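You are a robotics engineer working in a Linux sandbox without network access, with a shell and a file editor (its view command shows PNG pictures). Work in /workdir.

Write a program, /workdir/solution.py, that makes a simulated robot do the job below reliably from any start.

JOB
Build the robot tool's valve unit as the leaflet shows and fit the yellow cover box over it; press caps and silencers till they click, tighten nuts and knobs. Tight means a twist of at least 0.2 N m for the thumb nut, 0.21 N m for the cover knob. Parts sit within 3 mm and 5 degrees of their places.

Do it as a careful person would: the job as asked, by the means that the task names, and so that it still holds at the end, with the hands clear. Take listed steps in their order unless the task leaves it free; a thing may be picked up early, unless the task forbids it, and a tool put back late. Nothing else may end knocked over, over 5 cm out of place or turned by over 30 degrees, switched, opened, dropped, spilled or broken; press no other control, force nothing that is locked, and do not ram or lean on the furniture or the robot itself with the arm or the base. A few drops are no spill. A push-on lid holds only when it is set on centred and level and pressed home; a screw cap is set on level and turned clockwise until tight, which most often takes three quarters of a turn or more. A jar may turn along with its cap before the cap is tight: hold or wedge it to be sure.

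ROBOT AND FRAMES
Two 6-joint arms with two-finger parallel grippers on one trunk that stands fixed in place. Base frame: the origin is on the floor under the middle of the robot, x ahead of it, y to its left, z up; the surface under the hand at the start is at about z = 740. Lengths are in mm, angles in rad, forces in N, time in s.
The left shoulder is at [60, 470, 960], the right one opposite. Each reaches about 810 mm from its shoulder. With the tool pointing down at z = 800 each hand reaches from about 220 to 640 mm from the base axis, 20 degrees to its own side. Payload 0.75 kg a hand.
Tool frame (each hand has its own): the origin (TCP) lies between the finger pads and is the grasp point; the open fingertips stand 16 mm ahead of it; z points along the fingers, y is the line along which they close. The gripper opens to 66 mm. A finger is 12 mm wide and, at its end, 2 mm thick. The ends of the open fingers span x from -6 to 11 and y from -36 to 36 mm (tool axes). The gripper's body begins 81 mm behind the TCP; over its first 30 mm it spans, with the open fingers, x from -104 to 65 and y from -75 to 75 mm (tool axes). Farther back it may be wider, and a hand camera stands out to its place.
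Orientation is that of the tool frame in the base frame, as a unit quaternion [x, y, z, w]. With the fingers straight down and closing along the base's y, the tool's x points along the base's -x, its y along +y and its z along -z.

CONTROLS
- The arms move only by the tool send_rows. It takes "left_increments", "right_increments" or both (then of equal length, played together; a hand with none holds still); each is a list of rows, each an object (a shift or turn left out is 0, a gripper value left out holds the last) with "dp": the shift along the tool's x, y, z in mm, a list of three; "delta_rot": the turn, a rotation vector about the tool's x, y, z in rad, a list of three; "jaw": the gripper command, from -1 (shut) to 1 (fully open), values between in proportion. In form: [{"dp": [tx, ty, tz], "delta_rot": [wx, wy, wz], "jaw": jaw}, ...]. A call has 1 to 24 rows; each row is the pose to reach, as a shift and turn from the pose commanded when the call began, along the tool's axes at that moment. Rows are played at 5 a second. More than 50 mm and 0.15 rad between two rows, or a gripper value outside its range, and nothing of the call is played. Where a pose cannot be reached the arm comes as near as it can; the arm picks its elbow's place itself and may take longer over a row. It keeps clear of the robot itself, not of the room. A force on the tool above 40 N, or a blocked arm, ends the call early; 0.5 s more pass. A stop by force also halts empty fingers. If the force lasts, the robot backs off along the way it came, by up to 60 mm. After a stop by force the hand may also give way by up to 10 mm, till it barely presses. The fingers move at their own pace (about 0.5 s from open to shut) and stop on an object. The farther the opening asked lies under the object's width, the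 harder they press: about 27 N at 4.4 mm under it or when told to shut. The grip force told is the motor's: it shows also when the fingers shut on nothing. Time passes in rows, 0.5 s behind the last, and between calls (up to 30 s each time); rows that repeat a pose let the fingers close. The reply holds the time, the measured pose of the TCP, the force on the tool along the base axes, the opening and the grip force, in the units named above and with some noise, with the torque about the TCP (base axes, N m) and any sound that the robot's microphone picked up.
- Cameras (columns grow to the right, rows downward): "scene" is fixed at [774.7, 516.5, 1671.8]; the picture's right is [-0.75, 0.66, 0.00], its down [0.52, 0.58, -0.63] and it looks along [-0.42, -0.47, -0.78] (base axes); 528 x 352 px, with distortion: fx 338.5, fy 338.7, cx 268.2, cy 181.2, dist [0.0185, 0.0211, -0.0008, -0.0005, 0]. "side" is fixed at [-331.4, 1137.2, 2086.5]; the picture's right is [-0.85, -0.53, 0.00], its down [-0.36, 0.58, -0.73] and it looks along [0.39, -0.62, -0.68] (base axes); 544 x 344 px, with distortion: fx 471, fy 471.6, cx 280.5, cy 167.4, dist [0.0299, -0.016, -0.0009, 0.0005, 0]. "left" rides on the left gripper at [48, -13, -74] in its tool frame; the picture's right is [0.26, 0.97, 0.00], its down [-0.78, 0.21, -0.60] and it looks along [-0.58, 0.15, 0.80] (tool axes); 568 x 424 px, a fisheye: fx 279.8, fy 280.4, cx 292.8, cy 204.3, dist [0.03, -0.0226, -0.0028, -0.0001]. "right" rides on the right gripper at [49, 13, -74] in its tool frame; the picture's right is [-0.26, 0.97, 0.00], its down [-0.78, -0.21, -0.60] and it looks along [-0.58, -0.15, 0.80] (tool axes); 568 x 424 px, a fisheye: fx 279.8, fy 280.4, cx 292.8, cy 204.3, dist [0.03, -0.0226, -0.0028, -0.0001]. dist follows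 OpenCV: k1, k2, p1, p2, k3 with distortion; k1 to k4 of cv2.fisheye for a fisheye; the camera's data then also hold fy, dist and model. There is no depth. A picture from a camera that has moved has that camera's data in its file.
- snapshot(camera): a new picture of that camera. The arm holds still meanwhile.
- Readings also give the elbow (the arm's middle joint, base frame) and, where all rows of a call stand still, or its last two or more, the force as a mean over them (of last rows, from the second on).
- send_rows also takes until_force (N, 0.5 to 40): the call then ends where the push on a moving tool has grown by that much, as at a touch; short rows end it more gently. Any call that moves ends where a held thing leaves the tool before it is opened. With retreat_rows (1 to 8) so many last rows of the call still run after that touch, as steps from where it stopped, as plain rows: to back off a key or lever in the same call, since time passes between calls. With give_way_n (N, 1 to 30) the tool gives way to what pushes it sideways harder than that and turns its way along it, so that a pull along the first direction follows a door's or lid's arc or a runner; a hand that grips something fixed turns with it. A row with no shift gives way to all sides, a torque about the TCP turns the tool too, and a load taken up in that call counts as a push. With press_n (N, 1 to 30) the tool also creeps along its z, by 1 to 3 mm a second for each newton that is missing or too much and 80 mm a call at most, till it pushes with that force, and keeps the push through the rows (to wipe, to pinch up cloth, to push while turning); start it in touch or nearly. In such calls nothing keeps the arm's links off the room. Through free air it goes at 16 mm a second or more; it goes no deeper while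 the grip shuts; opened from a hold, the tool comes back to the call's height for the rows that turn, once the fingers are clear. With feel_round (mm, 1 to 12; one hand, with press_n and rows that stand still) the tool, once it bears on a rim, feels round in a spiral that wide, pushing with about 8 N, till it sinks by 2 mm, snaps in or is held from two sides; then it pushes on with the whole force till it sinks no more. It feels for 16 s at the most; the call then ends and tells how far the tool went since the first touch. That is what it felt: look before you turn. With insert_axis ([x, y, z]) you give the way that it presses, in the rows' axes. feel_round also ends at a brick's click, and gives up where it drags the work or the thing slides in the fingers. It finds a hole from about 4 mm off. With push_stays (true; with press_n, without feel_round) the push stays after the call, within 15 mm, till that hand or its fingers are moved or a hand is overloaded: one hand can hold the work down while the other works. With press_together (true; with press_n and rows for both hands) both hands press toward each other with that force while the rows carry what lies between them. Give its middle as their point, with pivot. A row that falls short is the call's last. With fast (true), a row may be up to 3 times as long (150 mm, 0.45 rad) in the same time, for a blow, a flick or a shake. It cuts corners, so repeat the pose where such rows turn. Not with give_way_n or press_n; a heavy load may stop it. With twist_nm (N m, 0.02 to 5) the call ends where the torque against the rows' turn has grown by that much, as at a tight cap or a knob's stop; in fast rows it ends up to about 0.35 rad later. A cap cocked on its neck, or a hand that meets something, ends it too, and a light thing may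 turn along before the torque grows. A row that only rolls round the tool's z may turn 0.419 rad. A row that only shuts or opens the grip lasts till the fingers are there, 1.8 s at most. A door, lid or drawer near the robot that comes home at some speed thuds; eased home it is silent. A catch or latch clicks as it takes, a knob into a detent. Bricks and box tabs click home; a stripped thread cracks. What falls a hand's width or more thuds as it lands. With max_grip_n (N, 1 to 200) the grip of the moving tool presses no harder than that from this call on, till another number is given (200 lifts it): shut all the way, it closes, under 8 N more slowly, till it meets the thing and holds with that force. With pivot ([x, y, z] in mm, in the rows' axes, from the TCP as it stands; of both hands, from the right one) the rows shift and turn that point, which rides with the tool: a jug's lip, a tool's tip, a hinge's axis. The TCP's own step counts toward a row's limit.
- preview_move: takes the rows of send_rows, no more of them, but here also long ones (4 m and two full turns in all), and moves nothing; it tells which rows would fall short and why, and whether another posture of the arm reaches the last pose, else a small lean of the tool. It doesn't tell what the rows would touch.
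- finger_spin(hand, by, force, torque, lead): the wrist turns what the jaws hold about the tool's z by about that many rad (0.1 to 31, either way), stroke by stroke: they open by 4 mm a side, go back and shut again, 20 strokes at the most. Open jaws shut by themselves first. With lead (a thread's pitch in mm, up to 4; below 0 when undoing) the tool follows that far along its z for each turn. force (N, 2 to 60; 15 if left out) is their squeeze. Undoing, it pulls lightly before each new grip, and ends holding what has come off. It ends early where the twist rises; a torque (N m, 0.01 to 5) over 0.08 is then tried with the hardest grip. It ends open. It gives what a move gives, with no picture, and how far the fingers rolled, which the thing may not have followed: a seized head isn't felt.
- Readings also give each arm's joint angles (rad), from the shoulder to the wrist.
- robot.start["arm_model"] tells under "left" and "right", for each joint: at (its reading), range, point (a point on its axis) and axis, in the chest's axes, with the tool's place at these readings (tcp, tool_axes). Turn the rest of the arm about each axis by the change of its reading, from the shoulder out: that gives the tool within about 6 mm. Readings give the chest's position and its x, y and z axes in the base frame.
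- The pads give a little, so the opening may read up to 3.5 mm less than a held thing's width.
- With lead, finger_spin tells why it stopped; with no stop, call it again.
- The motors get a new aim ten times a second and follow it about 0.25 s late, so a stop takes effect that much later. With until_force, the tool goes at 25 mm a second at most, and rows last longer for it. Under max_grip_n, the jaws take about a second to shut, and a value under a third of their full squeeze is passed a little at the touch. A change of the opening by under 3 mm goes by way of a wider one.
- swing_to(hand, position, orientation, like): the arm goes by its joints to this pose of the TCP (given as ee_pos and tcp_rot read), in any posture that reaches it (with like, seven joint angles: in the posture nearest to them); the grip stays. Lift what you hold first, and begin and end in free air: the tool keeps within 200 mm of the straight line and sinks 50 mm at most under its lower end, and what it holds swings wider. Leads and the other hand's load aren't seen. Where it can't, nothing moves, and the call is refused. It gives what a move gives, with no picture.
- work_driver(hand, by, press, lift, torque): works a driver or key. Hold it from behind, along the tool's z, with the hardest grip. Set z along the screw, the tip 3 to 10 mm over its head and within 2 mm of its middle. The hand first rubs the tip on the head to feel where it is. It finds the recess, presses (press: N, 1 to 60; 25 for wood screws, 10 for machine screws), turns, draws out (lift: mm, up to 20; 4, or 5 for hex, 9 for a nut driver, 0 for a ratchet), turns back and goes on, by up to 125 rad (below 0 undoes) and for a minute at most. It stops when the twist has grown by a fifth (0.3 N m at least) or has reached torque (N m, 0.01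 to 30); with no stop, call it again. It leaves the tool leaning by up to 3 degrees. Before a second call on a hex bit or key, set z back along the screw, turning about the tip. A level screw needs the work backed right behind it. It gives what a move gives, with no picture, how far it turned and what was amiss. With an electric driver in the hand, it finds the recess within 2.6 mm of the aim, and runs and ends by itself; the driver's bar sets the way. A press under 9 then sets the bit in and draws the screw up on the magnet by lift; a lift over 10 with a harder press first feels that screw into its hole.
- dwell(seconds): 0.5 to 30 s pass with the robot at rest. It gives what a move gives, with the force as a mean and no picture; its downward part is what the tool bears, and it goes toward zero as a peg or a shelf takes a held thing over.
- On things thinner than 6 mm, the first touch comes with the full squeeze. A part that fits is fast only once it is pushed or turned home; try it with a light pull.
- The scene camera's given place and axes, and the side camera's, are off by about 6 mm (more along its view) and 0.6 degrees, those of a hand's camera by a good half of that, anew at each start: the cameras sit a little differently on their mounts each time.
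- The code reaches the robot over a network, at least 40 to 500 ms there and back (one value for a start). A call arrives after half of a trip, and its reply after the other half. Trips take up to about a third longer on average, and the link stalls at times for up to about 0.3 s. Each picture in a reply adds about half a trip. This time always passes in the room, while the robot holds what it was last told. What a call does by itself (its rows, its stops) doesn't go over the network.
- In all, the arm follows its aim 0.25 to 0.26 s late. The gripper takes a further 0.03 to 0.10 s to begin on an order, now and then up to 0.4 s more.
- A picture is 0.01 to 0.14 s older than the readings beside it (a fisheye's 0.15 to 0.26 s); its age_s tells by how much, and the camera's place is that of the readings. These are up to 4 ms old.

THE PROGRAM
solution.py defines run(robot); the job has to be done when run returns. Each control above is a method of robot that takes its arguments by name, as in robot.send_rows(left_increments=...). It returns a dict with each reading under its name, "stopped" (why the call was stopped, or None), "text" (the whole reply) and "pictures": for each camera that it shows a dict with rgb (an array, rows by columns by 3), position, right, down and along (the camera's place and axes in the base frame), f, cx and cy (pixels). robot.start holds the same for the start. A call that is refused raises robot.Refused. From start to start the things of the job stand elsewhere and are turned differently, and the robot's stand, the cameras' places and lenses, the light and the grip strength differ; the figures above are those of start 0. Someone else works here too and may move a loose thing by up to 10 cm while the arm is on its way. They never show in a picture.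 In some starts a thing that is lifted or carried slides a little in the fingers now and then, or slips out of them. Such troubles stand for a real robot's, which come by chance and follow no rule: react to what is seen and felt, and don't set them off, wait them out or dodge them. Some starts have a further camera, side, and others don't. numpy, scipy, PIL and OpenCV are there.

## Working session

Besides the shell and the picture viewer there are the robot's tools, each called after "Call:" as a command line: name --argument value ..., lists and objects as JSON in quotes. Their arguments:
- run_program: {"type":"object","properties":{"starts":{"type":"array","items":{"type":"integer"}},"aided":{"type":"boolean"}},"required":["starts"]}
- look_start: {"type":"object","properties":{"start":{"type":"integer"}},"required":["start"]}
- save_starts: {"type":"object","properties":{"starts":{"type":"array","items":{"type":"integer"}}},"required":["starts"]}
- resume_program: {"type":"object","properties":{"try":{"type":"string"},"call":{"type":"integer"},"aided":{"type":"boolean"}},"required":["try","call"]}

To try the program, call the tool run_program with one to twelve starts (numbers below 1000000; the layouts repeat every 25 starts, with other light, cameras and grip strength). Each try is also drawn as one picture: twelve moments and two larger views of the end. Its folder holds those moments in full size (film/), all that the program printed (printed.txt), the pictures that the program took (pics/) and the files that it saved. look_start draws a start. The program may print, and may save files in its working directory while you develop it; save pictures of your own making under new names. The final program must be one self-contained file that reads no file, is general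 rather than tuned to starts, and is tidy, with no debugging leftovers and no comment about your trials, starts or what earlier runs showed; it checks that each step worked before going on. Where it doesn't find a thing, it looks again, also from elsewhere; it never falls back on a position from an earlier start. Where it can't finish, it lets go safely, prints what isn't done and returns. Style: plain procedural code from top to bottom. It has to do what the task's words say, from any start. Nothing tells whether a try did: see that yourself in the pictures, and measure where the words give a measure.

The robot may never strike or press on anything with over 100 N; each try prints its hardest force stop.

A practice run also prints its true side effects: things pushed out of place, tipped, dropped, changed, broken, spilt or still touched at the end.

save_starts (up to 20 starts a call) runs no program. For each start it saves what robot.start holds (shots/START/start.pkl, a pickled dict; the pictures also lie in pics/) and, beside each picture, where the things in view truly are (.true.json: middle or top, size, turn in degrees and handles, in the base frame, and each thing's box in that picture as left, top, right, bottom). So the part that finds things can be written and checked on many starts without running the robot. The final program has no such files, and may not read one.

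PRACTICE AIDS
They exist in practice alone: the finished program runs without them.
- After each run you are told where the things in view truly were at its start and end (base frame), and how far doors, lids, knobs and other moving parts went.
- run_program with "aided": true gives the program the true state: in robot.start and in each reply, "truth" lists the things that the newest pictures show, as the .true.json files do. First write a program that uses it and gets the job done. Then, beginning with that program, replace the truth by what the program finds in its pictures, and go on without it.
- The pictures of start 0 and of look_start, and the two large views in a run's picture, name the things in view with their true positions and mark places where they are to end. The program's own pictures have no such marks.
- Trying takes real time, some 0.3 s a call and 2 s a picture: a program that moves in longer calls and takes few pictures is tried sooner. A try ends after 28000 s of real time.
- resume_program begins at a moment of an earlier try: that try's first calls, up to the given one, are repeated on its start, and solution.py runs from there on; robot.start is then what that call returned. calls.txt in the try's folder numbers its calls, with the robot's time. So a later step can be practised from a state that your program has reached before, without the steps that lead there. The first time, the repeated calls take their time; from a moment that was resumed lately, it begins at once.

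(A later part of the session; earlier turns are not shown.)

```bash
cd /workdir && cat src/c_colours.py | cut -c1-200 && cat src/d_vision.py
```

```text
# The paints' colours relative to the table's: paint, weight, middle and spread of (brightness, redness, blueness).
COLOURS = [
    (TABLE, 0.85, (0.06, 0.02, 0.03), (0.14, 0.14, 0.17)),
    (TABLE, 0.15, (-0.35, 0.10, 0.10), (0.25, 0.20, 0.25)),
    (BLACK, 0.40, (-1.29, 0.42, 0.33), (0.32, 0.38, 0.52)),
    (BLACK, 0.28, (-0.62, 1.03, 0.63), (0.21, 0.17, 0.27)),
    (BLACK, 0.27, (-0.85, 0.65, 1.01), (0.23, 0.19, 0.26)),
    (BLACK, 0.05, (-0.80, 1.50, -2.0), (0.35, 0.30, 0.70)),
    (METAL, 1.00, (0.31, 1.10, 0.69), (0.26, 0.24, 0.30)),
    (MIRROR, 0.26, (-0.40, -0.38, 2.28), (0.22, 0.65, 0.38)),
    (MIRROR, 0.37, (-0.17, 0.06, 0.11), (0.16, 0.30, 0.27)),
    (MIRROR, 0.37, (-0.14, 0.75, 0.81), (0.28, 0.28, 0.68)),
    (WHITE, 1.00, (0.52, 1.00, 0.60), (0.18, 0.38, 0.38)),
    (RED, 0.43, (-0.12, 3.59, -2.06), (0.22, 0.18, 0.32)),
    (RED, 0.57, (-0.19, 3.54, -0.31), (0.36, 0.26, 0.42)),
    (ORANGE, 1.00, (-0.38, 2.73, -2.37), (0.33, 0.16, 0.19)),
    (BRASS, 0.74, (-0.22, 2.40, -2.87), (0.38, 0.22, 0.15)),
    (BRASS, 0.26, (-0.14, 1.45, -2.40), (0.71, 0.59, 0.36)),
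    (BRASS, 0.05, (0.45, 0.80, -1.50), (0.20, 0.30, 0.90)),
    (GREEN, 1.00, (-0.41, -2.86, -2.51), (0.36, 0.20, 0.20)),
    (YELLOW, 1.00, (0.08, 2.04, -3.38), (0.24, 0.18, 0.15)),
    (NAVY, 1.00, (-0.33, -1.36, 3.46), (0.24, 0.62, 0.22)),
    (BLUE, 1.00, (-0.14, -2.49, 3.07), (0.30, 0.18, 0.16)),
    (HOLE, 0.50, (-2.00, 0.27, 0.19), (0.80, 0.40, 0.50)),
    (HOLE, 0.50, (-1.41, -2.03, 3.17), (0.28, 0.30, 0.20)),
]
COLOUR_LOW, COLOUR_STEP, COLOUR_CELLS = np.float32([-2.4, -3.4, -3.8]), np.float32([0.14, 0.15, 0.15]), (24, 51, 52)

# ------------------------------------------------------------------ pictures

def project(view, points):
    """Pixels of points in the base frame."""
    local = (points - view["pose"][:3, 3]) @ view["pose"][:3, :3]
    k = view["dist"]
    off = np.hypot(local[..., 0], local[..., 1]) + 1e-9
    angle = np.arctan2(off, local[..., 2])
    if view["model"] == "fisheye":
        square = np.minimum(angle, 1.3) ** 2
        bent = angle * (1 + square * (k[0] + square * (k[1] + square * (k[2] + square * k[3]))))
    else:
        flat = np.tan(np.minimum(angle, 1.2))
        bent = flat * (1 + flat ** 2 * (k[0] + flat ** 2 * k[1]))
    return local[..., :2] * (bent / off)[..., None] * view["focal"] + view["centre"]


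def rays(view, pixels):
    """Unit directions in the base frame through pixels of a hand camera."""
    flat = (pixels - view["centre"]) / view["focal"]
    k = view["dist"]
    bent = np.hypot(flat[..., 0], flat[..., 1]) + 1e-9
    angle = bent
    for _ in range(4):
        square = np.minimum(angle, 1.3) ** 2
        angle = bent / (1 + square * (k[0] + square * (k[1] + square * (k[2] + square * k[3]))))
    local = np.concatenate([flat * (np.sin(angle) / bent)[..., None], np.cos(angle)[..., None]], -1)
    return local @ view["pose"][:3, :3].T


def on_table(view, ways):
    """Whether rays from the camera end on the table."""
    eye = view["pose"][:3, 3]
    ends = eye + ways * ((TABLE_Z - eye[2]) / np.minimum(ways[..., 2], -1e-3))[..., None]
    return ((ends[..., :2] > view["span"][0]) & (ends[..., :2] < view["span"][1])).all(-1)


def in_picture(view, pixels, margin=3):
    rows, columns = view["rgb"].shape[:2]
    return ((pixels > margin).all(-1) & (pixels < (columns - 1 - margin, rows - 1 - margin)).all(-1)
            & (np.linalg.norm(pixels - view["centre"], axis=-1) < 1.03 * view["focal"][0] - margin))


def colour_table():
    """The chance of each paint in every cell of a grid over brightness, redness and blueness."""
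    grid = COLOUR_LOW + COLOUR_STEP * np.indices(COLOUR_CELLS).reshape(3, -1).T
    density = np.full((len(grid), OTHER + 1), 1e-5, np.float32)
    density[:, OTHER] = 0.004
    for paint, weight, middle, spread in COLOURS:
        density[:, paint] += weight / np.prod(spread) * (1 + (((grid - middle) / spread) ** 2).sum(1) / 5) ** -4 / 14
    return density / density.sum(1, keepdims=True)


CHANCE = colour_table()
LIKENESS = np.sqrt(CHANCE / CHANCE.max(1, keepdims=True))
LIKENESS[:, OTHER] = 0.7
PASSES_FOR = np.eye(OTHER + 1, dtype=np.float32)
PASSES_FOR[[WHITE, METAL, TABLE, METAL, WHITE, BLACK], [METAL, WHITE, MIRROR, MIRROR, MIRROR, MIRROR]] = 1, 1, 0.6, 0.6, 0.4, 0.1
ODDS = np.log(CHANCE @ PASSES_FOR + 0.04)
ODDS[:, OTHER] = -0.5


def colour_features(rgb, table_colour):
    """Brightness, redness and blueness, all relative to the table's colour."""
    red, green, blue = np.moveaxis(rgb / np.float32(table_colour), -1, 0)
    mean = (red + green + blue) / 3
    return np.stack([np.log(mean + 0.05)] + [np.arcsinh(20 * (tint - green) / (mean + 0.3)) for tint in (red, blue)], -1)


def lens(picture, frame):
    return dict(pose=frame, model=picture["model"], dist=picture["dist"],
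                focal=np.array([picture["f"], picture["fy"]]), centre=np.array([picture["cx"], picture["cy"]]))


def make_view(picture, frame, span, former_table):
    """A picture with its lens, its pose, and the colour cell of every pixel."""
    smooth = cv2.GaussianBlur(picture["rgb"].astype(np.float32), (0, 0), 0.6)
    view = dict(lens(picture, frame), rgb=np.uint8(smooth + 0.5), span=span)
    pixels = np.mgrid[0:smooth.shape[1]:5, 0:smooth.shape[0]:5].reshape(2, -1).T
    colours = smooth[pixels[:, 1], pixels[:, 0]] + 1
    tint = colours[:, [0, 2]] / colours[:, 1:2]
    usable = on_table(view, rays(view, pixels)) & (colours[:, 1] > 62) & (colours[:, 1] < 245)
    if former_table is None:
        usable &= (abs(tint - (0.95, 0.92)) < 0.25).all(1)
        former_table = np.median(colours[usable], 0)
    usable &= (abs(tint - former_table[[0, 2]] / former_table[1]) < 0.035).all(1)
    view["table"] = np.median(colours[usable], 0) if usable.sum() > 200 else former_table
    cell = np.round((colour_features(smooth, view["table"]) - COLOUR_LOW) / COLOUR_STEP).astype(int)
    view["cell"] = np.ravel_multi_index(np.moveaxis(cell, -1, 0), COLOUR_CELLS, mode="clip").astype(np.uint16)
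    return view


def cells_at(view, pixels):
    return view["cell"][tuple(np.clip(pixels[..., 1 - k] + 0.5, 0, view["cell"].shape[k] - 1).astype(int) for k in (0, 1))]


def trace(view, scene, way):
    """What rays from the camera meet of a scene, a list of (model, pose): depth, paint and index in the scene."""
    eye = view["pose"][:3, 3]
    depth = np.full(len(way), np.inf)
    paint = np.where(on_table(view, way), TABLE, OTHER)
    owner = np.full(len(way), -1)
    for index, (model, frame) in enumerate(scene):
        own_way, own_eye = way @ frame[:3, :3], (eye - frame[:3, 3]) @ frame[:3, :3]
        for piece in model:
            to_middle = piece["middle"] - own_eye
            clear = to_middle @ to_middle - piece["radius"] ** 2
            near = np.nonzero(own_way @ to_middle > (np.sqrt(clear) if clear > 0 else -np.inf))[0]
            if len(near):
                slope = own_way[near] @ piece["planes"][:, :3].T + 1e-12
                reach = -(piece["planes"][:, :3] @ own_eye + piece["planes"][:, 3]) / slope
                entries = np.where(slope < 0, reach, -np.inf)
                enter = entries.max(1)
                hit = (enter < np.where(slope > 0, reach, np.inf).min(1)) & (enter > 0) & (enter < depth[near])
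                depth[near[hit]], paint[near[hit]], owner[near[hit]] = enter[hit], piece["paint"], index
                if piece["paint"] == METAL:
                    upright = piece["planes"][entries[hit].argmax(1), :3] @ frame[2, :3] < 0.6
                    paint[near[hit][upright]] = MIRROR
    return depth, paint, owner


def outline(view, model, frame, around, spacing=3.0):
    """The model's edges that the picture should show, with the paints on their two sides."""
    eye = view["pose"][:3, 3]
    own_eye = (eye - frame[:3, 3]) @ frame[:3, :3]
    points, ways = [np.zeros((0, 3))], [np.zeros((0, 3))]
    tags = [np.zeros((0, 2), int)]  # DEV
    for piece in model:
        if piece["edged"]:
            front = (piece["planes"][:, :3] @ own_eye + piece["planes"][:, 3] > 0)[piece["faces"]]
            shown = (front[:, 0] != front[:, 1]) | (front.all(1) & piece["sharp"])
            points.append(piece["points"][shown])
            ways.append(piece["ways"][shown])
            tags.append(np.c_[np.full(shown.sum(), [id(p) for p in model].index(id(piece))), np.nonzero(shown)[0]])  # DEV
    points, ways = np.concatenate(points), np.concatenate(ways)
    pixels = project(view, carry(frame, points))
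    along = project(view, carry(frame, points + 0.2 * ways)) - pixels
    normals = unit(along)[:, ::-1] * (1, -1)
    steep = np.linalg.norm(along, axis=1) * np.linalg.norm(points - own_eye, axis=1) < 0.04 * view["focal"][0]
    keep = np.nonzero(in_picture(view, pixels) & ~steep)[0]
    keep = keep[np.unique(np.floor(pixels[keep] / spacing) @ (1, 1000), return_index=True)[1]]
    points, pixels, normals = points[keep], pixels[keep], normals[keep]
    sides = np.concatenate([pixels - 1.3 * normals, pixels + 1.3 * normals])
    depth, paint, owner = (each.reshape(2, -1) for each in trace(view, [(model, frame)] + around, rays(view, sides)))
    distance = np.linalg.norm(points - own_eye, axis=1)
    seen = (depth.min(0) > 0.975 * distance - 1) & ((owner == 0) & (depth < 1.025 * distance + 1)).any(0)
    crease = (paint[0] == paint[1]) & (abs(np.minimum(depth[0], 1e4) - np.minimum(depth[1], 1e4)) < 0.05 * distance)
    seen &= ~crease | (paint[0] != BLACK)
    return dict(points=points[seen], normals=normals[seen], paints=paint.T[seen], crease=crease[seen],
                tags=np.concatenate(tags)[keep][seen],  # DEV
                )


def match_edges(view, edges, frame, reach):
    """For each edge point the likeliest step in the picture along its normal, and how clear that is."""
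    pixels = project(view, carry(frame, edges["points"]))
    offsets = np.arange(-reach - 2.5, reach + 2.6, 0.5)
    line = pixels[:, None] + offsets[:, None] * edges["normals"][:, None]
    beside = edges["normals"][:, None, ::-1] * (1, -1)
    rgb = view["rgb"].astype(np.float32)
    profile = sum(cv2.remap(rgb, (line + k * beside).astype(np.float32), None, cv2.INTER_LINEAR) for k in (-1, 0, 1)) / 3
    step = np.linalg.norm(profile[:, 2:] - profile[:, :-2], axis=2)[:, 3:-3]
    cells = cells_at(view, line)
    before = LIKENESS[cells[:, :-8], edges["paints"][:, :1]]
    after = LIKENESS[cells[:, 8:], edges["paints"][:, 1:]]
    contrast = step / (profile[:, 4:-4].mean(2) + 40)
    merit = (contrast / (contrast + 0.08) * (0.15 + before) * (0.15 + after))[:, 1:-1]
    peak = (step[:, 1:-1] >= step[:, :-2]) & (step[:, 1:-1] > step[:, 2:]) & (contrast[:, 1:-1] > 0.02)
    best = np.argmax(merit * peak * np.exp(-0.7 * (offsets[5:-5] / reach) ** 2), 1)
    each = np.arange(len(best))
    low, top, high = (step[each, best + k] for k in range(3))
    offset = offsets[5:-5][best] + 0.25 * np.clip((high - low) / np.maximum(2 * top - low - high, 1e-6), -1, 1)
    return pixels + offset[:, None] * edges["normals"], np.minimum((merit * peak)[each, best] / 0.5, 1)


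def leeway(frame, shift, turn):
    """How far a fit may stray: along and about the axes of a frame."""
    return dict(frame=frame, spread=np.concatenate([np.broadcast_to(shift, 3), np.broadcast_to(turn, 3)]))


def fit(view, model, frame, around, prior, reaches=(7, 3.5, 2), expected=None):
    """Moves a model's pose till its edges lie on those of the picture.

    Returns the pose, the share of the edges that were found, their number, and the pose's uncertainty.
    """
    axes, spread = prior["frame"], prior["spread"]
    base = inverse(axes) @ (frame if expected is None else expected)
    start = inverse(axes) @ frame @ inverse(base)
    state = np.concatenate([start[:3, 3], turn_of(start)])
    nudges = np.diag([0.05] * 3 + [5e-4] * 3)
    result = dict(pose=frame, share=0.0, count=0, doubt=np.diag(spread ** 2))
    for reach in reaches:
        edges = outline(view, model, frame, around)
        if len(edges["points"]) < 6:
            return dict(result, share=0.0, count=0)
        target, clear = match_edges(view, edges, frame, reach)
        trust = clear * np.where(edges["crease"], 0.4, 1.0)
        for scale in np.geomspace(reach / 2, max(reach / 6, 0.5), 4):
            frames = np.array([axes @ pose(s[:3], s[3:]) @ base for s in np.vstack([state, state + nudges])])
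            points = edges["points"] @ frames[:, :3, :3].transpose(0, 2, 1) + frames[:, None, :3, 3]
            miss = ((project(view, points) - target) * edges["normals"]).sum(-1)
            slope = (miss[1:] - miss[0]) / np.diag(nudges)[:, None]
            weight = trust / (1 + (miss[0] / scale) ** 2) ** 2 / (2.5 * scale) ** 2
            normal = (slope * weight) @ slope.T + np.diag(spread ** -2.0)
            state = state - np.linalg.solve(normal, slope @ (weight * miss[0]) + state / spread ** 2)
        frame = axes @ pose(state[:3], state[3:]) @ base
        found = np.minimum(2 * clear, 1) * (abs(miss[0]) < 1.2)
        worth = np.where(edges["crease"], 0.3, 1.0)
        result = dict(pose=frame, share=float(found @ worth / worth.sum()), count=int(found.sum()),
                      doubt=np.linalg.inv(normal), strayed=length(state / spread))
        result.update(edges=edges, target=target, weight=weight, miss=miss[0], clear=clear)  # DEV
    return result


def best_shift(view, model, frame, around, reach):
    """The shift in the picture, up to reach pixels, at which the model's edges meet the right paints."""
    edges = outline(view, model, frame, around, spacing=4.0)
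    use = np.nonzero(edges["paints"][:, 0] != edges["paints"][:, 1])[0]
    use = use[::1 + len(use) // 300]
    if len(use) < 6:
        return np.zeros(2), 0.0
    pixels, normals = project(view, carry(frame, edges["points"][use])), edges["normals"][use]
    best, score = np.zeros(2), 0.0
    for step, span in ((3, reach), (1, 3)):
        shifts = best + np.mgrid[-span:span + 1:step, -span:span + 1:step].reshape(2, -1).T
        gap = normals * (1 + 0.6 * step)
        scores = (LIKENESS[cells_at(view, pixels - gap + shifts[:, None]), edges["paints"][use, 0]]
                  * LIKENESS[cells_at(view, pixels + gap + shifts[:, None]), edges["paints"][use, 1]]).mean(1)
        scores *= 1 - 0.1 * (shifts ** 2).sum(1) / reach ** 2
        best, score = shifts[np.argmax(scores)], float(scores.max())
    return best, score
```

```bash
cd /workdir && cat src/e_arm.py
```

```text
# ------------------------------------------------------------------ the arms' geometry and its calibration

HANDS, SIDE = ("left", "right"), dict(left=1, right=-1)
SHOULDER = dict(left=np.array([60.0, 470, 960]), right=np.array([60.0, -470, 960]))
UPPER_ARM, FOREARM, HAND_LENGTH = np.array([60.0, 0, 300]), 300.0, 199.7
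JOINT_LOW = np.array([-2.6, -1.2, 0.36, -1.5, 0.12, -2.95])
JOINT_HIGH = np.array([2.6, 1.2217, 3.0, 1.5, 2.17, 2.95])

# What an arm's readings may be off by: six joints, the camera's shift and turn, the shoulder's shift and lean.
ERROR_SPREAD = np.array([1.0 * DEG] * 3 + [2.5 * DEG] * 3 + [2.0, 2.0, 3.0] + [0.35 * DEG] * 3 + [4.5, 2.5, 1.2] + [0.3 * DEG] * 2)


def other_hand(hand):
    return HANDS[hand == "left"]


def tool_at(hand, joints):
    """The tool's pose as the robot reads it at these joint angles."""
    upper = about(2, joints[..., 0]) @ about(1, joints[..., 1])
    fore = upper @ about(1, joints[..., 2])
    frames = np.zeros(joints.shape[:-1] + (4, 4))
    frames[..., :3, :3] = fore @ about(2, joints[..., 3]) @ about(1, joints[..., 4]) @ about(2, joints[..., 5])
    frames[..., :3, 3] = SHOULDER[hand] + upper @ UPPER_ARM + FOREARM * fore[..., 2] + HAND_LENGTH * frames[..., :3, 2]
    frames[..., 3, 3] = 1
    return frames


def joints_at(hand, frames):
    """The joint angles for tool poses as read; too far away, the elbow comes out straight."""
    wrist = frames[..., :3, 3] - HAND_LENGTH * frames[..., :3, 2] - SHOULDER[hand]
    upper, crook = length(UPPER_ARM), np.arctan2(UPPER_ARM[0], UPPER_ARM[2])
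    bend = np.arccos(np.clip(((wrist ** 2).sum(-1) - upper ** 2 - FOREARM ** 2) / (2 * upper * FOREARM), -1, 1))
    swing = np.arctan2(wrist[..., 1], wrist[..., 0])
    lean = (np.arctan2(np.hypot(wrist[..., 0], wrist[..., 1]), wrist[..., 2])
            - np.arctan2(FOREARM * np.sin(bend), upper + FOREARM * np.cos(bend)))
    rest = np.swapaxes(about(2, swing) @ about(1, lean + bend), -1, -2) @ frames[..., :3, :3]
    return np.stack([swing, lean - crook, bend + crook, np.arctan2(rest[..., 1, 2], rest[..., 0, 2]),
                     np.arccos(np.clip(rest[..., 2, 2], -1, 1)), np.arctan2(rest[..., 2, 1], -rest[..., 2, 0])], -1)


def stand_of(arm):
    shoulder, errors = SHOULDER[arm["hand"]], arm["errors"]
    return pose(shoulder + errors[12:15], (errors[15], errors[16], 0)) @ pose(-shoulder)


def mount_of(arm):
    return arm["mount"] @ pose(arm["errors"][6:9], arm["errors"][9:12])


def tool_of(arm, joints=None):
    """Where the tool truly is, now or at these joint readings."""
    return stand_of(arm) @ tool_at(arm["hand"], (arm["joints"] if joints is None else joints) + arm["errors"][:6])


def joints_for(arm, frames):
    """The joint readings at which the tool truly has these poses."""
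    return joints_at(arm["hand"], inverse(stand_of(arm)) @ np.asarray(frames)) - arm["errors"][:6]


def load_of(arm):
    return arm["held"]["kind"]["weight"] if arm["held"] else 0


def slack(arm, frames):
    """By how many rad tool poses keep off the nearest joint limit; below zero they are out of reach.

    A load needs a well bent elbow: else the joints' friction reads as a force that stops the arm.
    """
    joints = joints_for(arm, frames)
    straightest = JOINT_LOW[2] - min(arm["errors"][2], 0) + 0.12 * load_of(arm)
    return np.minimum(np.minimum(joints - JOINT_LOW, JOINT_HIGH - joints).min(-1), joints[..., 2] - straightest)


def sighting(found, view, centre, floor):
    """What a fit says of the camera's pose, with its weight; centre is where the fit's leeway was set."""
    blur = np.diag(np.repeat(floor, 3) ** 2)
    return dict(joints=view["joints"], seen=inverse(view["pose"]) @ found["pose"] @ centre, centre=centre,
                weight=np.linalg.cholesky(np.linalg.inv(found["doubt"] + blur)))


def misfits(arm, place):
    """For each of an arm's sightings, how badly it agrees with the arm's errors and this place of the fixture."""
    mount = mount_of(arm)
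    rows = [gaps(inverse(sight["centre"]) @ mount @ sight["seen"]) @ sight["weight"] for sight in arm["finger_sights"]]
    if arm["sights"]:
        joints, seen, weight = (np.array([sight[key] for sight in arm["sights"]]) for key in ("joints", "seen", "weight"))
        fixture = pose((place[0], place[1], TABLE_Z), Z * place[2]) @ arm["sights"][0]["centre"]
        rows += list(np.einsum("ni,nij->nj", gaps(inverse(fixture) @ tool_of(arm, joints) @ mount @ seen), weight))
    return np.reshape(rows, (-1, 6))


def calibrate(job):
    """Finds both arms' errors and the fixture's place from all sightings."""
    size = len(ERROR_SPREAD)
    spread = np.concatenate([ERROR_SPREAD, ERROR_SPREAD, (40, 40, 0.12 * DEG)])
    expected = np.concatenate([np.zeros(2 * size), job["fixture_guess"][:2], [0]])
    values = np.concatenate([job["left"]["errors"], job["right"]["errors"], job["fixture"][:2, 3], turn_of(job["fixture"])[2:]])
    for tolerance in (1e3, 20, 5, 5):
        normal, pull = np.diag(spread ** -2.0), (values - expected) / spread ** 2
        for first, hand in zip((0, size), HANDS):
            own = np.r_[first:first + size, 2 * size:2 * size + 3]
            tried = np.array([misfits(dict(job[hand], errors=each[:size]), each[size:])
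                              for each in np.vstack([values[own], values[own] + np.diag(spread[own] / 1000)])])
            weight = np.repeat(1 / (1 + (tried[0] ** 2).sum(1) / tolerance ** 2), 6)
            slope = (tried[1:] - tried[0]).reshape(size + 3, -1) * 1000 / spread[own, None]
            normal[np.ix_(own, own)] += (slope * weight) @ slope.T
            pull[own] += slope @ (weight * tried[0].ravel())
        values = values - np.linalg.solve(normal, pull)
    job["left"]["errors"], job["right"]["errors"] = values[:size], values[size:2 * size]
    job["fixture"] = pose((values[-3], values[-2], TABLE_Z), Z * values[-1])


# ------------------------------------------------------------------ moving

OPEN = 66.0
STIFFNESS = np.array([250e3, 250e3, 250e3, 80e3, 80e3, 80e3])  # N mm per rad
OWN_WEIGHT = np.array([0, 10, 6, 1.6, 1.6, 0])  # N at the tool that would bend each joint as the arm's own weight does


class Slipped(Exception):
    """The part has left the fingers."""


def read_pose(reply, hand):
    return pose(reply[hand + "_ee_pos"], Rotation.from_quat(reply[hand + "_tcp_rot"]).as_matrix())


def camera_pose(picture):
    axes = np.array([picture["right"], picture["down"], picture["along"]]).T
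    return pose(picture["position"], Rotation.from_matrix(axes).as_matrix())


def new_arm(start, hand):
    read = read_pose(start, hand)
    return dict(hand=hand, joints=joints_at(hand, read), command=joints_at(hand, read), unsure=1.0,
                errors=np.zeros(len(ERROR_SPREAD)), mount=inverse(read) @ camera_pose(start["pictures"][hand]),
                sights=[], finger_sights=[], opening=OPEN, width=OPEN, held=None, table=None, parked=False)


def joint_play(joints):
    """How far the command has to lead each joint before its friction yields."""
    load = 0.55 * np.sin(joints[1] + 0.2) + 0.45 * np.sin(joints[1] + joints[2])
    return np.array([2.6, 3.5 + 11.5 * max(load, 0.2), 8.0, 3.3, 3.6, 3.2]) / 1000


def joint_give(arm, joints, push):
    """How far the command has to lead each joint for the tool to carry its load and push down with a force."""
    levers = (tool_at(arm["hand"], joints) - tool_at(arm["hand"], joints + 1e-4 * np.eye(6)))[:, 2, 3] / 1e-4
    return (push - OWN_WEIGHT - load_of(arm)) * levers / STIFFNESS


def send(job, arm, steps, **options):
    """Plays rows with one hand and notes where the arms have got to."""
    rows = [dict(dp=step[:3, 3].tolist(), delta_rot=turn_of(step).tolist(), jaw=2 * arm["opening"] / OPEN - 1) for step in steps]
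    reply = job["robot"].send_rows(**{arm["hand"] + "_increments": rows}, **options)
    for hand in HANDS:
        job[hand].update(joints=joints_at(hand, read_pose(reply, hand)), width=reply[hand + "_width"])
    trace_call(job, arm, reply, options, len(rows))  # DEV
    reply["short"] = bool(reply["stopped"]) or "out of reach" in reply["text"]
    if reply["short"]:
        arm.update(command=arm["joints"] + (0 if reply["stopped"] else joint_give(arm, arm["joints"], 0)),
                   unsure=0.5 if "torque grew" in reply["text"] else 5.0)
    if arm["held"] and arm["opening"] == 0 and arm["width"] < arm["held"]["width"] - 4.5:
        raise Slipped
    return reply


def set_fingers(job, arm, opening):
    arm["opening"] = opening
    arm["side"] = np.zeros(6)  # DEV
    send(job, arm, [np.eye(4)])


def rows_between(hand, start, aim, most_turn):
    """Joint angles from a start on to an aim, in steps that one row each can take."""
    for count in itertools.count(1):
        joints = np.linspace(start, aim, count + 1)
        frames = tool_at(hand, joints)
        steps = gaps(np.linalg.inv(frames[:-1]) @ frames[1:]).reshape(-1, 2, 3)
        if (np.linalg.norm(steps, axis=2) < (45, most_turn)).all() and abs(aim - start).max() < 0.7 * count:
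            return list(joints[1:])


def play(job, arm, path, opening=None, push=None, **options):
    """Sends the tool along true poses, leading each joint by its play so that it keeps to them.

    push: with how many N it bears down, at all poses or at each. Without it the tool is taken to end in
    free air, and where the joints come to rest there tells how far the command has drifted.
    """
    hand, start = arm["hand"], arm["joints"]
    goals = np.clip(np.unwrap(np.vstack([start, joints_for(arm, path)]), axis=0)[1:], JOINT_LOW - 0.03, JOINT_HIGH)
    arm["opening"] = arm["opening"] if opening is None else opening
    arm["goal"] = path[-1]  # DEV
    last, side, commands = start + joint_give(arm, start, 0), np.zeros(6), [arm["command"]]
    for joints, force in zip(goals, np.broadcast_to(0 if push is None else push, len(path))):
        bent = joints + joint_give(arm, joints, force)
        side, last = np.clip(side + (bent - last) / 0.001, -1, 1), bent
        commands += rows_between(hand, commands[-1], bent + side * joint_play(joints), 0.38 if options.get("fast") else 0.135)
    text = ""
    for first in range(0, len(commands) - 1, 24):
        some = np.array(commands[first:first + 25])
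        arm["command"] = some[-1]
        arm["side"] = side * (push is None) * (first + 25 >= len(commands))  # DEV
        reply = send(job, arm, inverse(tool_at(hand, some[0])) @ tool_at(hand, some[1:]), **options)
        text += reply["text"]
        if reply["short"]:
            return dict(reply, text=text)
    arm["unsure"] += 0.03 + (length(goals[-1] - start) / 0.6) ** 2
    if push is None:
        arm["unsure"] /= 1 + arm["unsure"]
        arm["command"] = arm["command"] - arm["unsure"] * np.clip(goals[-1] - arm["joints"], -0.06, 0.06) * (abs(side) > 0.9)
    return dict(reply, text=text)


def between(arm, start, goal, pace=32.0):
    """Poses on the way to a goal, with all joints turning evenly."""
    ends = joints_for(arm, [start, goal])
    fine = tool_of(arm, np.linspace(*ends, 21))
    steps = gaps(np.linalg.inv(fine[:-1]) @ fine[1:]).reshape(-1, 2, 3)
    count = int(20 * (np.linalg.norm(steps, axis=2) / (pace, 0.11)).max()) + 1
    return list(tool_of(arm, np.linspace(*ends, count + 1)[1:]))


def straight(start, goal, pace):
    """Poses on the straight line to a goal nearby."""
    shift, turn = goal[:3, 3] - start[:3, 3], turn_of(goal @ inverse(start))
    count = int(max(length(shift) / pace, length(turn) / 0.08)) + 1
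    return [shifted(turned(start, share * turn, start[:3, 3]), share * shift) for share in np.arange(1, count + 1) / count]


def within_reach(arm, frame, margin=0.04):
    """The pose drawn in or pushed out as far as it takes to be reached."""
    out = unit((frame[:3, 3] - SHOULDER[arm["hand"]]) * (1, 1, 0))
    shifts = sorted(range(-200, 120, 8), key=abs)
    frames = np.array([shifted(frame, out * shift) for shift in shifts])
    return frames[np.argmax(np.minimum(slack(arm, frames), margin))]


def table_span(job):
    return np.maximum(job["fixture"][:2, 3] + TABLE_SPAN, (185, -np.inf))


def look(job, arm):
    """A new picture of a hand's camera, placed by the calibration."""
    picture = job["robot"].snapshot(camera=arm["hand"])["pictures"][arm["hand"]]
    arm["joints"] = joints_at(arm["hand"], camera_pose(picture) @ inverse(arm["mount"]))
    view = make_view(picture, tool_of(arm) @ mount_of(arm), table_span(job), arm["table"])
    view.update(joints=arm["joints"], hand=arm["hand"], width=arm["width"], other_joints=job[other_hand(arm["hand"])]["joints"])
    arm["table"] = view["table"]
    trace_picture(job, arm, picture, view)  # DEV
    return view


def own_fingers(job, view):
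    return fingers(round(view["width"])), view["pose"] @ inverse(mount_of(job[view["hand"]]))
```

```bash
cd /workdir && cat src/f_plan.py src/g_survey.py
```

```text
# ------------------------------------------------------------------ keeping clear of things

MAP_LOW, MAP_SHAPE = np.array([40.0, -790]), (900, 1580)
MARGINS = (0, 1, 2, 4, 7, 12, 18)
PARKED = dict(left=tool_pose((290, 500, 1010)), right=tool_pose((290, -500, 1010)))


def scene_of(job, *without):
    """Everything that stands on the table, as (model, pose)."""
    scene = [(FIXTURE, job["fixture"])] + job["others"]
    return scene + [(part["kind"]["model"], part["pose"]) for part in job["parts"] if not any(part is one for one in without)]


def height_map(scene):
    """For every square mm of the table, how high a point must be to keep each of the margins."""
    top = np.zeros(MAP_SHAPE, np.int16)
    for model, frame in scene:
        for piece in model:
            corners = carry(frame, piece["corners"])[:, :2] - MAP_LOW
            low, high = np.clip([corners.min(0), corners.max(0) + 1], 0, MAP_SHAPE).astype(int)
            cells = np.moveaxis(np.mgrid[low[0]:high[0], low[1]:high[1]], 0, -1) + MAP_LOW
            normals = piece["planes"][:, :3] @ frame[:3, :3].T
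            rise = np.where(abs(normals[:, 2]) < 1e-6, 1e-6, normals[:, 2])
            heights = (normals @ frame[:3, 3] - piece["planes"][:, 3] - cells @ normals[:, :2].T) / rise - TABLE_Z
            roof, floor = heights[..., rise > 0].min(-1), heights[..., rise < 0].max(-1)
            patch = top[low[0]:high[0], low[1]:high[1]]
            patch[:] = np.maximum(patch, np.where(roof >= floor, 4 * roof, 0))
    levels = []
    for margin in range(MARGINS[-1] + 1):
        if margin in MARGINS:
            levels.append(top + (2 if margin < 10 else 4) * margin)
        top = cv2.dilate(top, cv2.getStructuringElement(cv2.MORPH_RECT if margin % 2 else cv2.MORPH_CROSS, (3, 3)))
    return np.array(levels)


def room(heights, points):
    """For sets of points (set, xyz, point): the widest of the margins that all of a set keep; -1 where one touches."""
    row, column = (np.clip(points[:, k] - float(MAP_LOW[k] - 0.5), 0, MAP_SHAPE[k] - 1).astype(np.int32) for k in (0, 1))
    cells, rises, flat = row * MAP_SHAPE[1] + column, 4 * (points[:, 2] - TABLE_Z), heights.reshape(len(MARGINS), -1)
    near = np.nonzero(flat[-1].take(cells) > rises)
    kept = np.full(len(points), len(MARGINS))
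    np.minimum.at(kept, near[0], (flat.take(cells[near], 1) <= rises[near]).sum(0))
    return np.array((-1,) + MARGINS)[kept]


def hand_room(arm, heights, frames, opening, load=np.zeros((0, 3)), thinning=1):
    """The margin that hand, forearm and load keep at each of these tool poses."""
    own = np.float32(np.concatenate([hand_points(round(opening))[::thinning], load]).T)
    around = np.array([(0, 0, -40), (25, 25, -30), (25, -25, -30), (-25, 25, -30), (-25, -25, -30)])
    joints = joints_at(arm["hand"], frames)
    along = (about(2, joints[:, 0]) @ about(1, joints[:, 1] + joints[:, 2]))[..., 2:]
    forearm = frames[:, :3, 3:] - HAND_LENGTH * frames[:, :3, 2:3] - along * np.arange(0, 240, 15)
    found = [np.zeros(0)]
    for first in range(0, len(frames), 30 * thinning):
        some = slice(first, first + 30 * thinning)
        hand = np.float32(frames[some, :3, :3]) @ own + np.float32(frames[some, :3, 3:])
        found.append(room(heights, np.concatenate([hand] + [np.float32(forearm[some] + step[:, None]) for step in around], 2)))
    return np.concatenate(found)


def route(arm, heights, goal, lowest=0):
    """A way to a pose: up, across as low as is safe, and down. None where there is none."""
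    held, opening, load = arm["held"], OPEN, np.zeros((0, 3))
    if held:
        opening, load = arm["width"], carry(held["in_hand"], np.concatenate([held["kind"]["skin"]["points"], held["kind"]["corners"]]))
        load = np.concatenate([load, load - 0.15 * np.ptp(held["kind"]["corners"][:, 2]) * held["in_hand"][:3, 2]])
    start, best = tool_of(arm), (0, None)
    for level in range(max(lowest, 790), 1100, 30):
        high = [within_reach(arm, shifted(end, Z * (level - end[2, 3]))) if level > end[2, 3] + 8 else end for end in (start, goal)]
        across = between(arm, *high)
        up = straight(start, high[0], 25) + [high[0]] if high[0] is not start else []
        down = [high[1]] + straight(high[1], goal, 25) if high[1] is not goal else []
        path = np.array(up + across + down)
        slanted = [step for step in up + down if min(length(step[:2, 3] - end[:2, 3]) for end in (start, goal)) > 6]
        margin = hand_room(arm, heights, np.array(between(arm, *high, 14) + slanted), opening, load).min()
        if slack(arm, path).min() > min(0.005, slack(arm, start)) and margin > best[0]:
            best = (margin, list(path))
        if best[0] == MARGINS[-1]:
            break
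    return best[1]


def whole_arm(arm, joints):
    upper, shoulder = about(2, joints[0]) @ about(1, joints[1]), SHOULDER[arm["hand"]]
    return [(UPPER_LIMB, pose(shoulder, upper)), (LOWER_LIMB, pose(shoulder + upper @ UPPER_ARM, upper @ about(1, joints[2]))),
            (WHOLE_HAND, tool_of(arm, joints))]


def heights_for(job, arm):
    """The height map of all that an arm has to keep clear of, the other arm too."""
    other = job[other_hand(arm["hand"])]
    return height_map(scene_of(job, arm["held"]) + ([] if other["parked"] else whole_arm(other, other["joints"])))


def travel(job, arm, goal, opening=None):
    """Takes the tool to a pose over the top of everything, the other arm out of the way; returns whether it got there."""
    other = job[other_hand(arm["hand"])]
    if not other["parked"] and goal is not PARKED[arm["hand"]] and not other["held"]:
        travel(job, other, PARKED[other["hand"]])
    heights = heights_for(job, arm)
    for lowest in (0, 0, 970, 1030):
        path = route(arm, heights, goal, lowest)
        if path is None:
            say("no route", goal[:3, 3])  # DEV
            return False
        arm["parked"] = False
        if not play(job, arm, path + path[-1:], opening)["stopped"] and length(tool_of(arm)[:3, 3] - goal[:3, 3]) < 25:
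            arm["parked"] = goal is PARKED[arm["hand"]]
            return True
    return False


# ------------------------------------------------------------------ choosing grips

ROOM_COST = np.array([np.inf, 6.0, 2.5, 1.2, 0.5, 0.2, 0.0, 0.0])
TAKING, LEAVING = (16, 9), (10, 5)
REGRIP_COST = 5.0


def rise_for(kind, frame, tool):
    """How far above a grip the tool stops to look."""
    return max(carry(frame, kind["corners"])[:, 2].max() + 18 - carry(tool, (3, 0, 16))[2], 35)


def grip_costs(arm, heights, kind, frame, fitting=False, thinning=1, yaws=24):
    """For each grip on a part at this pose: the least cost, and the tool pose, opening and stroke that go with it."""
    arm, turns = dict(arm, held=dict(kind=kind)), turns_round(yaws) if kind["round"] else kind["turns"]
    tools = frame @ turns @ np.array([grip["tool"] for grip in kind["grips"]])[:, None]
    above = tools + np.outer((0, 0, kind["approach"] if fitting else 50, 0), (0, 0, 0, 1))
    free, joints = np.minimum(slack(arm, tools), slack(arm, above)), joints_for(arm, above)
    lean, askew = np.arccos(np.clip(-tools[..., 2, 2], -1, 1)), abs(tools[..., 2, 1])
    allowed = [[grip["fits"] or not fitting] for grip in kind["grips"]] & (free > 0.03 * fitting) & (askew < 0.7) & (lean < 68 * DEG)
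    costs = np.where(allowed, (1 + 1.8 * fitting) * (lean / (40 * DEG)) ** 2, np.inf)
    costs += 3 * askew + 8 * np.maximum(0.15 - free, 0) + 4 * (free < 0.03) + (3 + kind["weight"]) * np.maximum(0.9 + 0.07 * kind["weight"] - joints[..., 2], 0)
    widths = np.array([grip["width"] for grip in kind["grips"]])[:, None] + np.zeros(costs.shape)
    extra, openings, strokes = np.full(costs.shape, np.inf), np.zeros(costs.shape), np.zeros(costs.shape)
    for rank, spare in enumerate(LEAVING if fitting else TAKING):
        for width in np.unique(widths):
            some = np.isfinite(costs) & (widths == width) & (extra > 0.6 * rank)
            opening = min(width + spare, OPEN)
            margins = hand_room(arm, heights, tools[some], opening, thinning=thinning)
            tight = ROOM_COST[np.searchsorted((-1,) + MARGINS, margins)] + 0.6 * rank
            openings[some] = np.where(tight < extra[some], opening, openings[some])
            extra[some] = np.minimum(tight, extra[some])
    if fitting and kind["fixing"] == "screw":
        usable = unbroken = (free > 0.12) & (extra < 1.5)
        for step in range(1, len(turns)):
            unbroken = unbroken & np.roll(usable, step, 1)
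            strokes += unbroken * 2 * np.pi / len(turns)
        costs += np.where(strokes > 0.7, 10 / (strokes + 1e-9), np.inf)
    else:
        costs += 0.15 * abs(joints[..., 5])
    each, best = np.arange(len(costs)), np.argmin(costs + extra, 1)
    found = dict(cost=costs + extra, tool=tools, opening=openings, stroke=strokes, lean=lean, roll=joints[..., 5])
    return {key: values[each, best] for key, values in found.items()}


def grips_at(job, heights, kind, frame, fitting=False, thinning=1):
    """grip_costs for both hands; where a round part is hard to get at, more finely."""
    for yaws in (24, 72):
        both = [grip_costs(job[hand], heights, kind, frame, fitting, thinning, yaws) for hand in HANDS]
        if min(each["cost"].min() for each in both) < 4 or thinning > 1 or fitting or not kind["round"]:
            break
    return dict({key: np.array([each[key] for each in both]) for key in both[0]}, frame=frame, rough=thinning > 1)


def carrying_costs(kind, source, ends):
    """What each grip costs at each end; a heavy part also swings out of level when a leaning hand rolls on the way."""
    costs, rolls = (np.array([end[key] for end in ends]) for key in ("cost", "roll"))
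    return costs + 6 * kind["weight"] * source["lean"] * (1 - np.cos((rolls - source["roll"]) / 2))


def free_spots(heights, part):
    """Poses in which a part could rest on open table, upright or as it lies now, where both arms reach well."""
    kind = part["kind"]
    open_table = cv2.distanceTransform((heights[0] == 0).astype(np.uint8), cv2.DIST_L2, 3)
    spots = np.mgrid[220:620:10, -430:500:10].reshape(2, -1).T
    far = np.max([np.linalg.norm(spots - SHOULDER[hand][:2], axis=1) for hand in HANDS], 0)
    handy = np.minimum(open_table[tuple((spots - MAP_LOW).astype(int).T)], 60) - 0.12 * np.maximum(far, 560)
    choices = [(np.eye(4), [0] if kind["round"] else np.arange(0, 360 / len(kind["turns"]), 30))]
    lying = [rest for rest in kind["rests"] if abs(rest[2, 2]) < 0.2]
    if lying and part["pose"][2, 2] < 0.9:
        choices.append((max(lying, key=lambda rest: rest[2, :3] @ part["pose"][2, :3]), np.arange(0, 360, 30)))
    frames = []
    for rest, yaws in choices:
        for yaw in yaws:
            frame = spin(Z, yaw * DEG) @ rest
            foot = (carry(frame, kind["skin"]["points"])[:, :2] + (spots - MAP_LOW)[:, None]).astype(np.int32)
            merit = np.where(open_table[foot[..., 0], foot[..., 1]].min(1) > 12, handy, -np.inf)
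            for _ in range(max(4, 12 // len(yaws))):
                if np.isfinite(merit.max()):
                    spot = spots[np.argmax(merit)]
                    frames.append(shifted(frame, (*spot, TABLE_Z)))
                    merit[np.linalg.norm(spots - spot, axis=1) < 55] = -np.inf
    return frames


def plan_move(job, part, seat, regrips=True, aside=False, coming=()):
    """The best next move for a part: straight to its seat, or to a spot from which new grips get it there.

    coming: what will stand on the table before the part is taken again.
    """
    kind, heights = part["kind"], height_map(scene_of(job, part))
    holding = np.array([[job[hand]["held"] is part] for hand in HANDS])
    if holding.any():
        kind = dict(kind, grips=kind["grips"] + [dict(tool=inverse(part["in_hand"]), width=part["width"], cost=0.0, fits=True)])
    own = np.array([grip["cost"] for grip in kind["grips"]])
    source = grips_at(job, heights, kind, part["pose"])
    heights = np.maximum(heights, height_map(coming)) if coming else heights
    ends = [grips_at(job, heights, kind, job["fixture"] @ seat, True)]
    taking = source["cost"] + own + [[0.3 * job[hand]["parked"]] for hand in HANDS]
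    if holding.any():
        taking = np.where(holding & (np.arange(len(own)) == len(own) - 1), 0, np.inf)
    if aside or regrips and (taking + carrying_costs(kind, source, ends)).min() > taking.min() + ends[0]["cost"].min() + REGRIP_COST + 1:
        ends += [grips_at(job, heights, kind, spot, thinning=13) for spot in free_spots(heights, part)]
    while True:
        steps = np.array([(end["cost"] + own + carrying_costs(kind, end, ends)).min((1, 2)) for end in ends]) + REGRIP_COST
        onward = np.r_[0, steps[1:, 0]]
        for _ in range(2):
            onward = np.minimum(onward, (steps + onward).min(1))
        onward[0] = np.inf if aside else 0
        total = taking + carrying_costs(kind, source, ends) + onward[:, None, None]
        end, hand, grip = np.unravel_index(np.argmin(total), total.shape)
        if not ends[end]["rough"]:
            break
        ends[end] = grips_at(job, heights, kind, ends[end]["frame"])
    held = part["in_hand"] if holding.any() else inverse(source["tool"][hand, grip]) @ part["pose"]
    return dict(cost=total.min(), arm=job[HANDS[hand]], part=part, grip=inverse(held), width=kind["grips"][grip]["width"],
                origin=part["pose"], final=end == 0, opening=source["opening"][hand, grip], seat=ends[end]["tool"][hand, grip] @ held,
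                release=ends[end]["opening"][hand, grip], stroke=ends[end]["stroke"][hand, grip],
                least=(taking.min(1), ends[0]["cost"].min(1)),  # DEV
                )


def best_move(job, kind, seat):
    """The cheapest move towards a seat among the loose parts of a kind, or None."""
    parts = [part for part in job["parts"] if part["kind"] is kind and not part["placed"]]
    for regrips, limit in ((False, REGRIP_COST + 2), (True, np.inf)):
        moves = [move for move in (plan_move(job, part, seat, regrips) for part in parts) if move["cost"] < limit]
        if moves:
            return min(moves, key=lambda each: each["cost"])
    return None


def clearing_moves(job, kind):
    """Moves that take later parts out of this step's way, and from where this step's parts would bar the way to them."""
    later = [part for part in job["parts"] if NAMES.index(part["kind"]["name"]) > NAMES.index(kind["name"])]
    fitted, halt = [(kind["model"], job["fixture"] @ seat) for seat in kind["seats"]], []
    if kind is COVER:
        move = best_move(dict(job, parts=[part for part in job["parts"] if part["kind"] is not KNOB]), kind, kind["seats"][0])
        halt = [(kind["model"], move["seat"])] if move else []
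    for part in later:
        if length((part["pose"] - job["fixture"])[:2, 3]) < 270 or halt:
            heights = height_map(scene_of(job, part))
            then = grips_at(job, np.maximum(heights, height_map(fitted)), part["kind"], part["pose"])["cost"].min()
            barred = then > 4 and then > grips_at(job, heights, part["kind"], part["pose"])["cost"].min() + 2
            if barred or room(height_map(halt), carry(part["pose"], part["kind"]["corners"] + 30 * Z).T[None])[0] < MARGINS[-1]:
                seat = part["kind"]["seats"][0]
                yield plan_move(job, part, seat, aside=True, coming=fitted + halt), seat

# ------------------------------------------------------------------ finding the fixture

FIXTURE_CENTRE = pose((0, 0, 45))


def guess_fixture(pictures):
    """The fixture's rough place, from where any of the cameras sees blue on the table."""
    grid = np.moveaxis(np.mgrid[200:700:4, -450:450:4, 760:761], 0, -1)[:, :, 0].astype(float)
    seen = np.zeros(grid.shape[:2], np.float32)
    for picture in pictures:
        pixels = project(lens(picture, camera_pose(picture)), grid).astype(np.float32)
        red, green, blue = np.moveaxis(cv2.remap(picture["rgb"], pixels, None, cv2.INTER_LINEAR).astype(float), -1, 0)
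        seen[(blue > 1.25 * red) & (blue > 1.1 * green) & (blue > 40)] = 1
    share = cv2.blur(seen, (67, 51), borderType=cv2.BORDER_CONSTANT)
    return grid[share >= 0.97 * share.max()].mean(0)


def fit_roughly(view, model, frame, around, centre, prior, reach):
    """Like fit, for a model that may lie many pixels off."""
    shift, _ = best_shift(view, model, frame, around, reach)
    pixel = project(view, carry(frame, centre))
    aimed = turned(frame, np.cross(rays(view, pixel), rays(view, pixel + shift)), view["pose"][:3, 3])
    return fit(view, model, aimed, around, prior, (12, 7, 3.5, 2), frame)


def sight_fingers(job, view):
    """Learns how the camera sits on the hand from the fingers' outlines."""
    arm = job[view["hand"]]
    model, tool = own_fingers(job, view)
    centre = pose(carry(inverse(tool), view["pose"][:3, 3]))
    prior = leeway(tool @ centre, 4.0, 0.5 * DEG)
    best = dict(share=0.0)
    for start in itertools.product((0, -3, 3), (0,), (0, -3, 3)):
        found = fit_roughly(view, model, tool @ pose(start), [], (0, 0, -15), prior, 24)
        best = max(best, found, key=lambda each: each["share"])
        if best["share"] > 0.75:
            break
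    say("fingers", best["share"], best["count"], gaps(inverse(tool @ centre) @ best["pose"] @ centre))  # DEV
    if best["share"] > 0.6:
        arm["finger_sights"].append(sighting(best, view, centre, (0.5, 0.15 * DEG)))


def sight_fixture(job, view):
    """Adds the fixture, as this picture shows it, to the calibration; returns whether it was found."""
    arm = job[view["hand"]]
    found = fit_roughly(view, FIXTURE, job["fixture"], [own_fingers(job, view)], (0, 0, 30),
                        leeway(job["fixture"] @ FIXTURE_CENTRE, 25, 4 * DEG), 21 if arm["sights"] else 54)
    say("fixture", found["share"], found["count"], gaps(inverse(job["fixture"] @ FIXTURE_CENTRE) @ found["pose"] @ FIXTURE_CENTRE) / [1, 1, 1, DEG, DEG, DEG])  # DEV
    if found["share"] < 0.55 or found["count"] < 200:
        return False
    arm["sights"].append(sighting(found, view, FIXTURE_CENTRE, (0.25, 0.05 * DEG)))
    calibrate(job)
    return True


def aimed_at(arm, target, distance, yaw, tilt, slant=0.3):
    """The tool pose that shows a point at a distance, slant rad from the tool's z, in the clear above the fingers."""
    turn = tool_pose((0, 0, 0), yaw, tilt)
    eye = arm["mount"][:3, 3]
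    way = Z * np.cos(slant) - unit(eye * (1, 1, 0)) * np.sin(slant)
    return shifted(turn, target - carry(turn, eye + distance * way))


def bearing(arm, point):
    """The direction from the shoulder to a point."""
    out = point - SHOULDER[arm["hand"]]
    return np.arctan2(out[1], out[0])


def calibration_tour(job, arm):
    """Looks at the fixture from several sides, since only that shows the offsets of the joints."""
    views = []
    for yaw, tilt, distance in ((0, -8, 370), (20, 0, 320), (90, -5, 290), (100, 20, 300), (20, 30, 320), (-60, 15, 290)):
        middle = carry(job["fixture"], (0, 0, 40))
        goal = aimed_at(arm, middle, distance, bearing(arm, middle) + SIDE[arm["hand"]] * yaw * DEG, tilt * DEG, 0.27)
        if travel(job, arm, within_reach(arm, goal)):
            views.append(look(job, arm))
            if len(arm["finger_sights"]) < 2:
                sight_fingers(job, views[-1])
            sight_fixture(job, views[-1])
    return views


SURVEY = dict(left=((110, 190), (110, 460), (-40, 520), (-40, 280), (-190, 150), (-190, 420)),
              right=((110, -110), (90, -350), (-190, -350), (-190, -100)))


def survey_tour(job, arm, height=1010, yaw=0.0):
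    """Pictures of this arm's half of the table."""
    views = []
    for offset in SURVEY[arm["hand"]]:
        x, y = np.maximum(job["fixture"][:2, 3] + offset, (235, -np.inf))
        if travel(job, arm, within_reach(arm, tool_pose((x, y, height), yaw))):
            views.append(look(job, arm))
            if in_picture(views[-1], project(views[-1], job["fixture"][:3, 3]), 20):
                sight_fixture(job, views[-1])
    return views


def placed_anew(job, views):
    """The views with their cameras where the latest calibration puts them."""
    for view in views:
        arm = job[view["hand"]]
        view.update(pose=tool_of(arm, view["joints"]) @ mount_of(arm), span=table_span(job))
    return views
```

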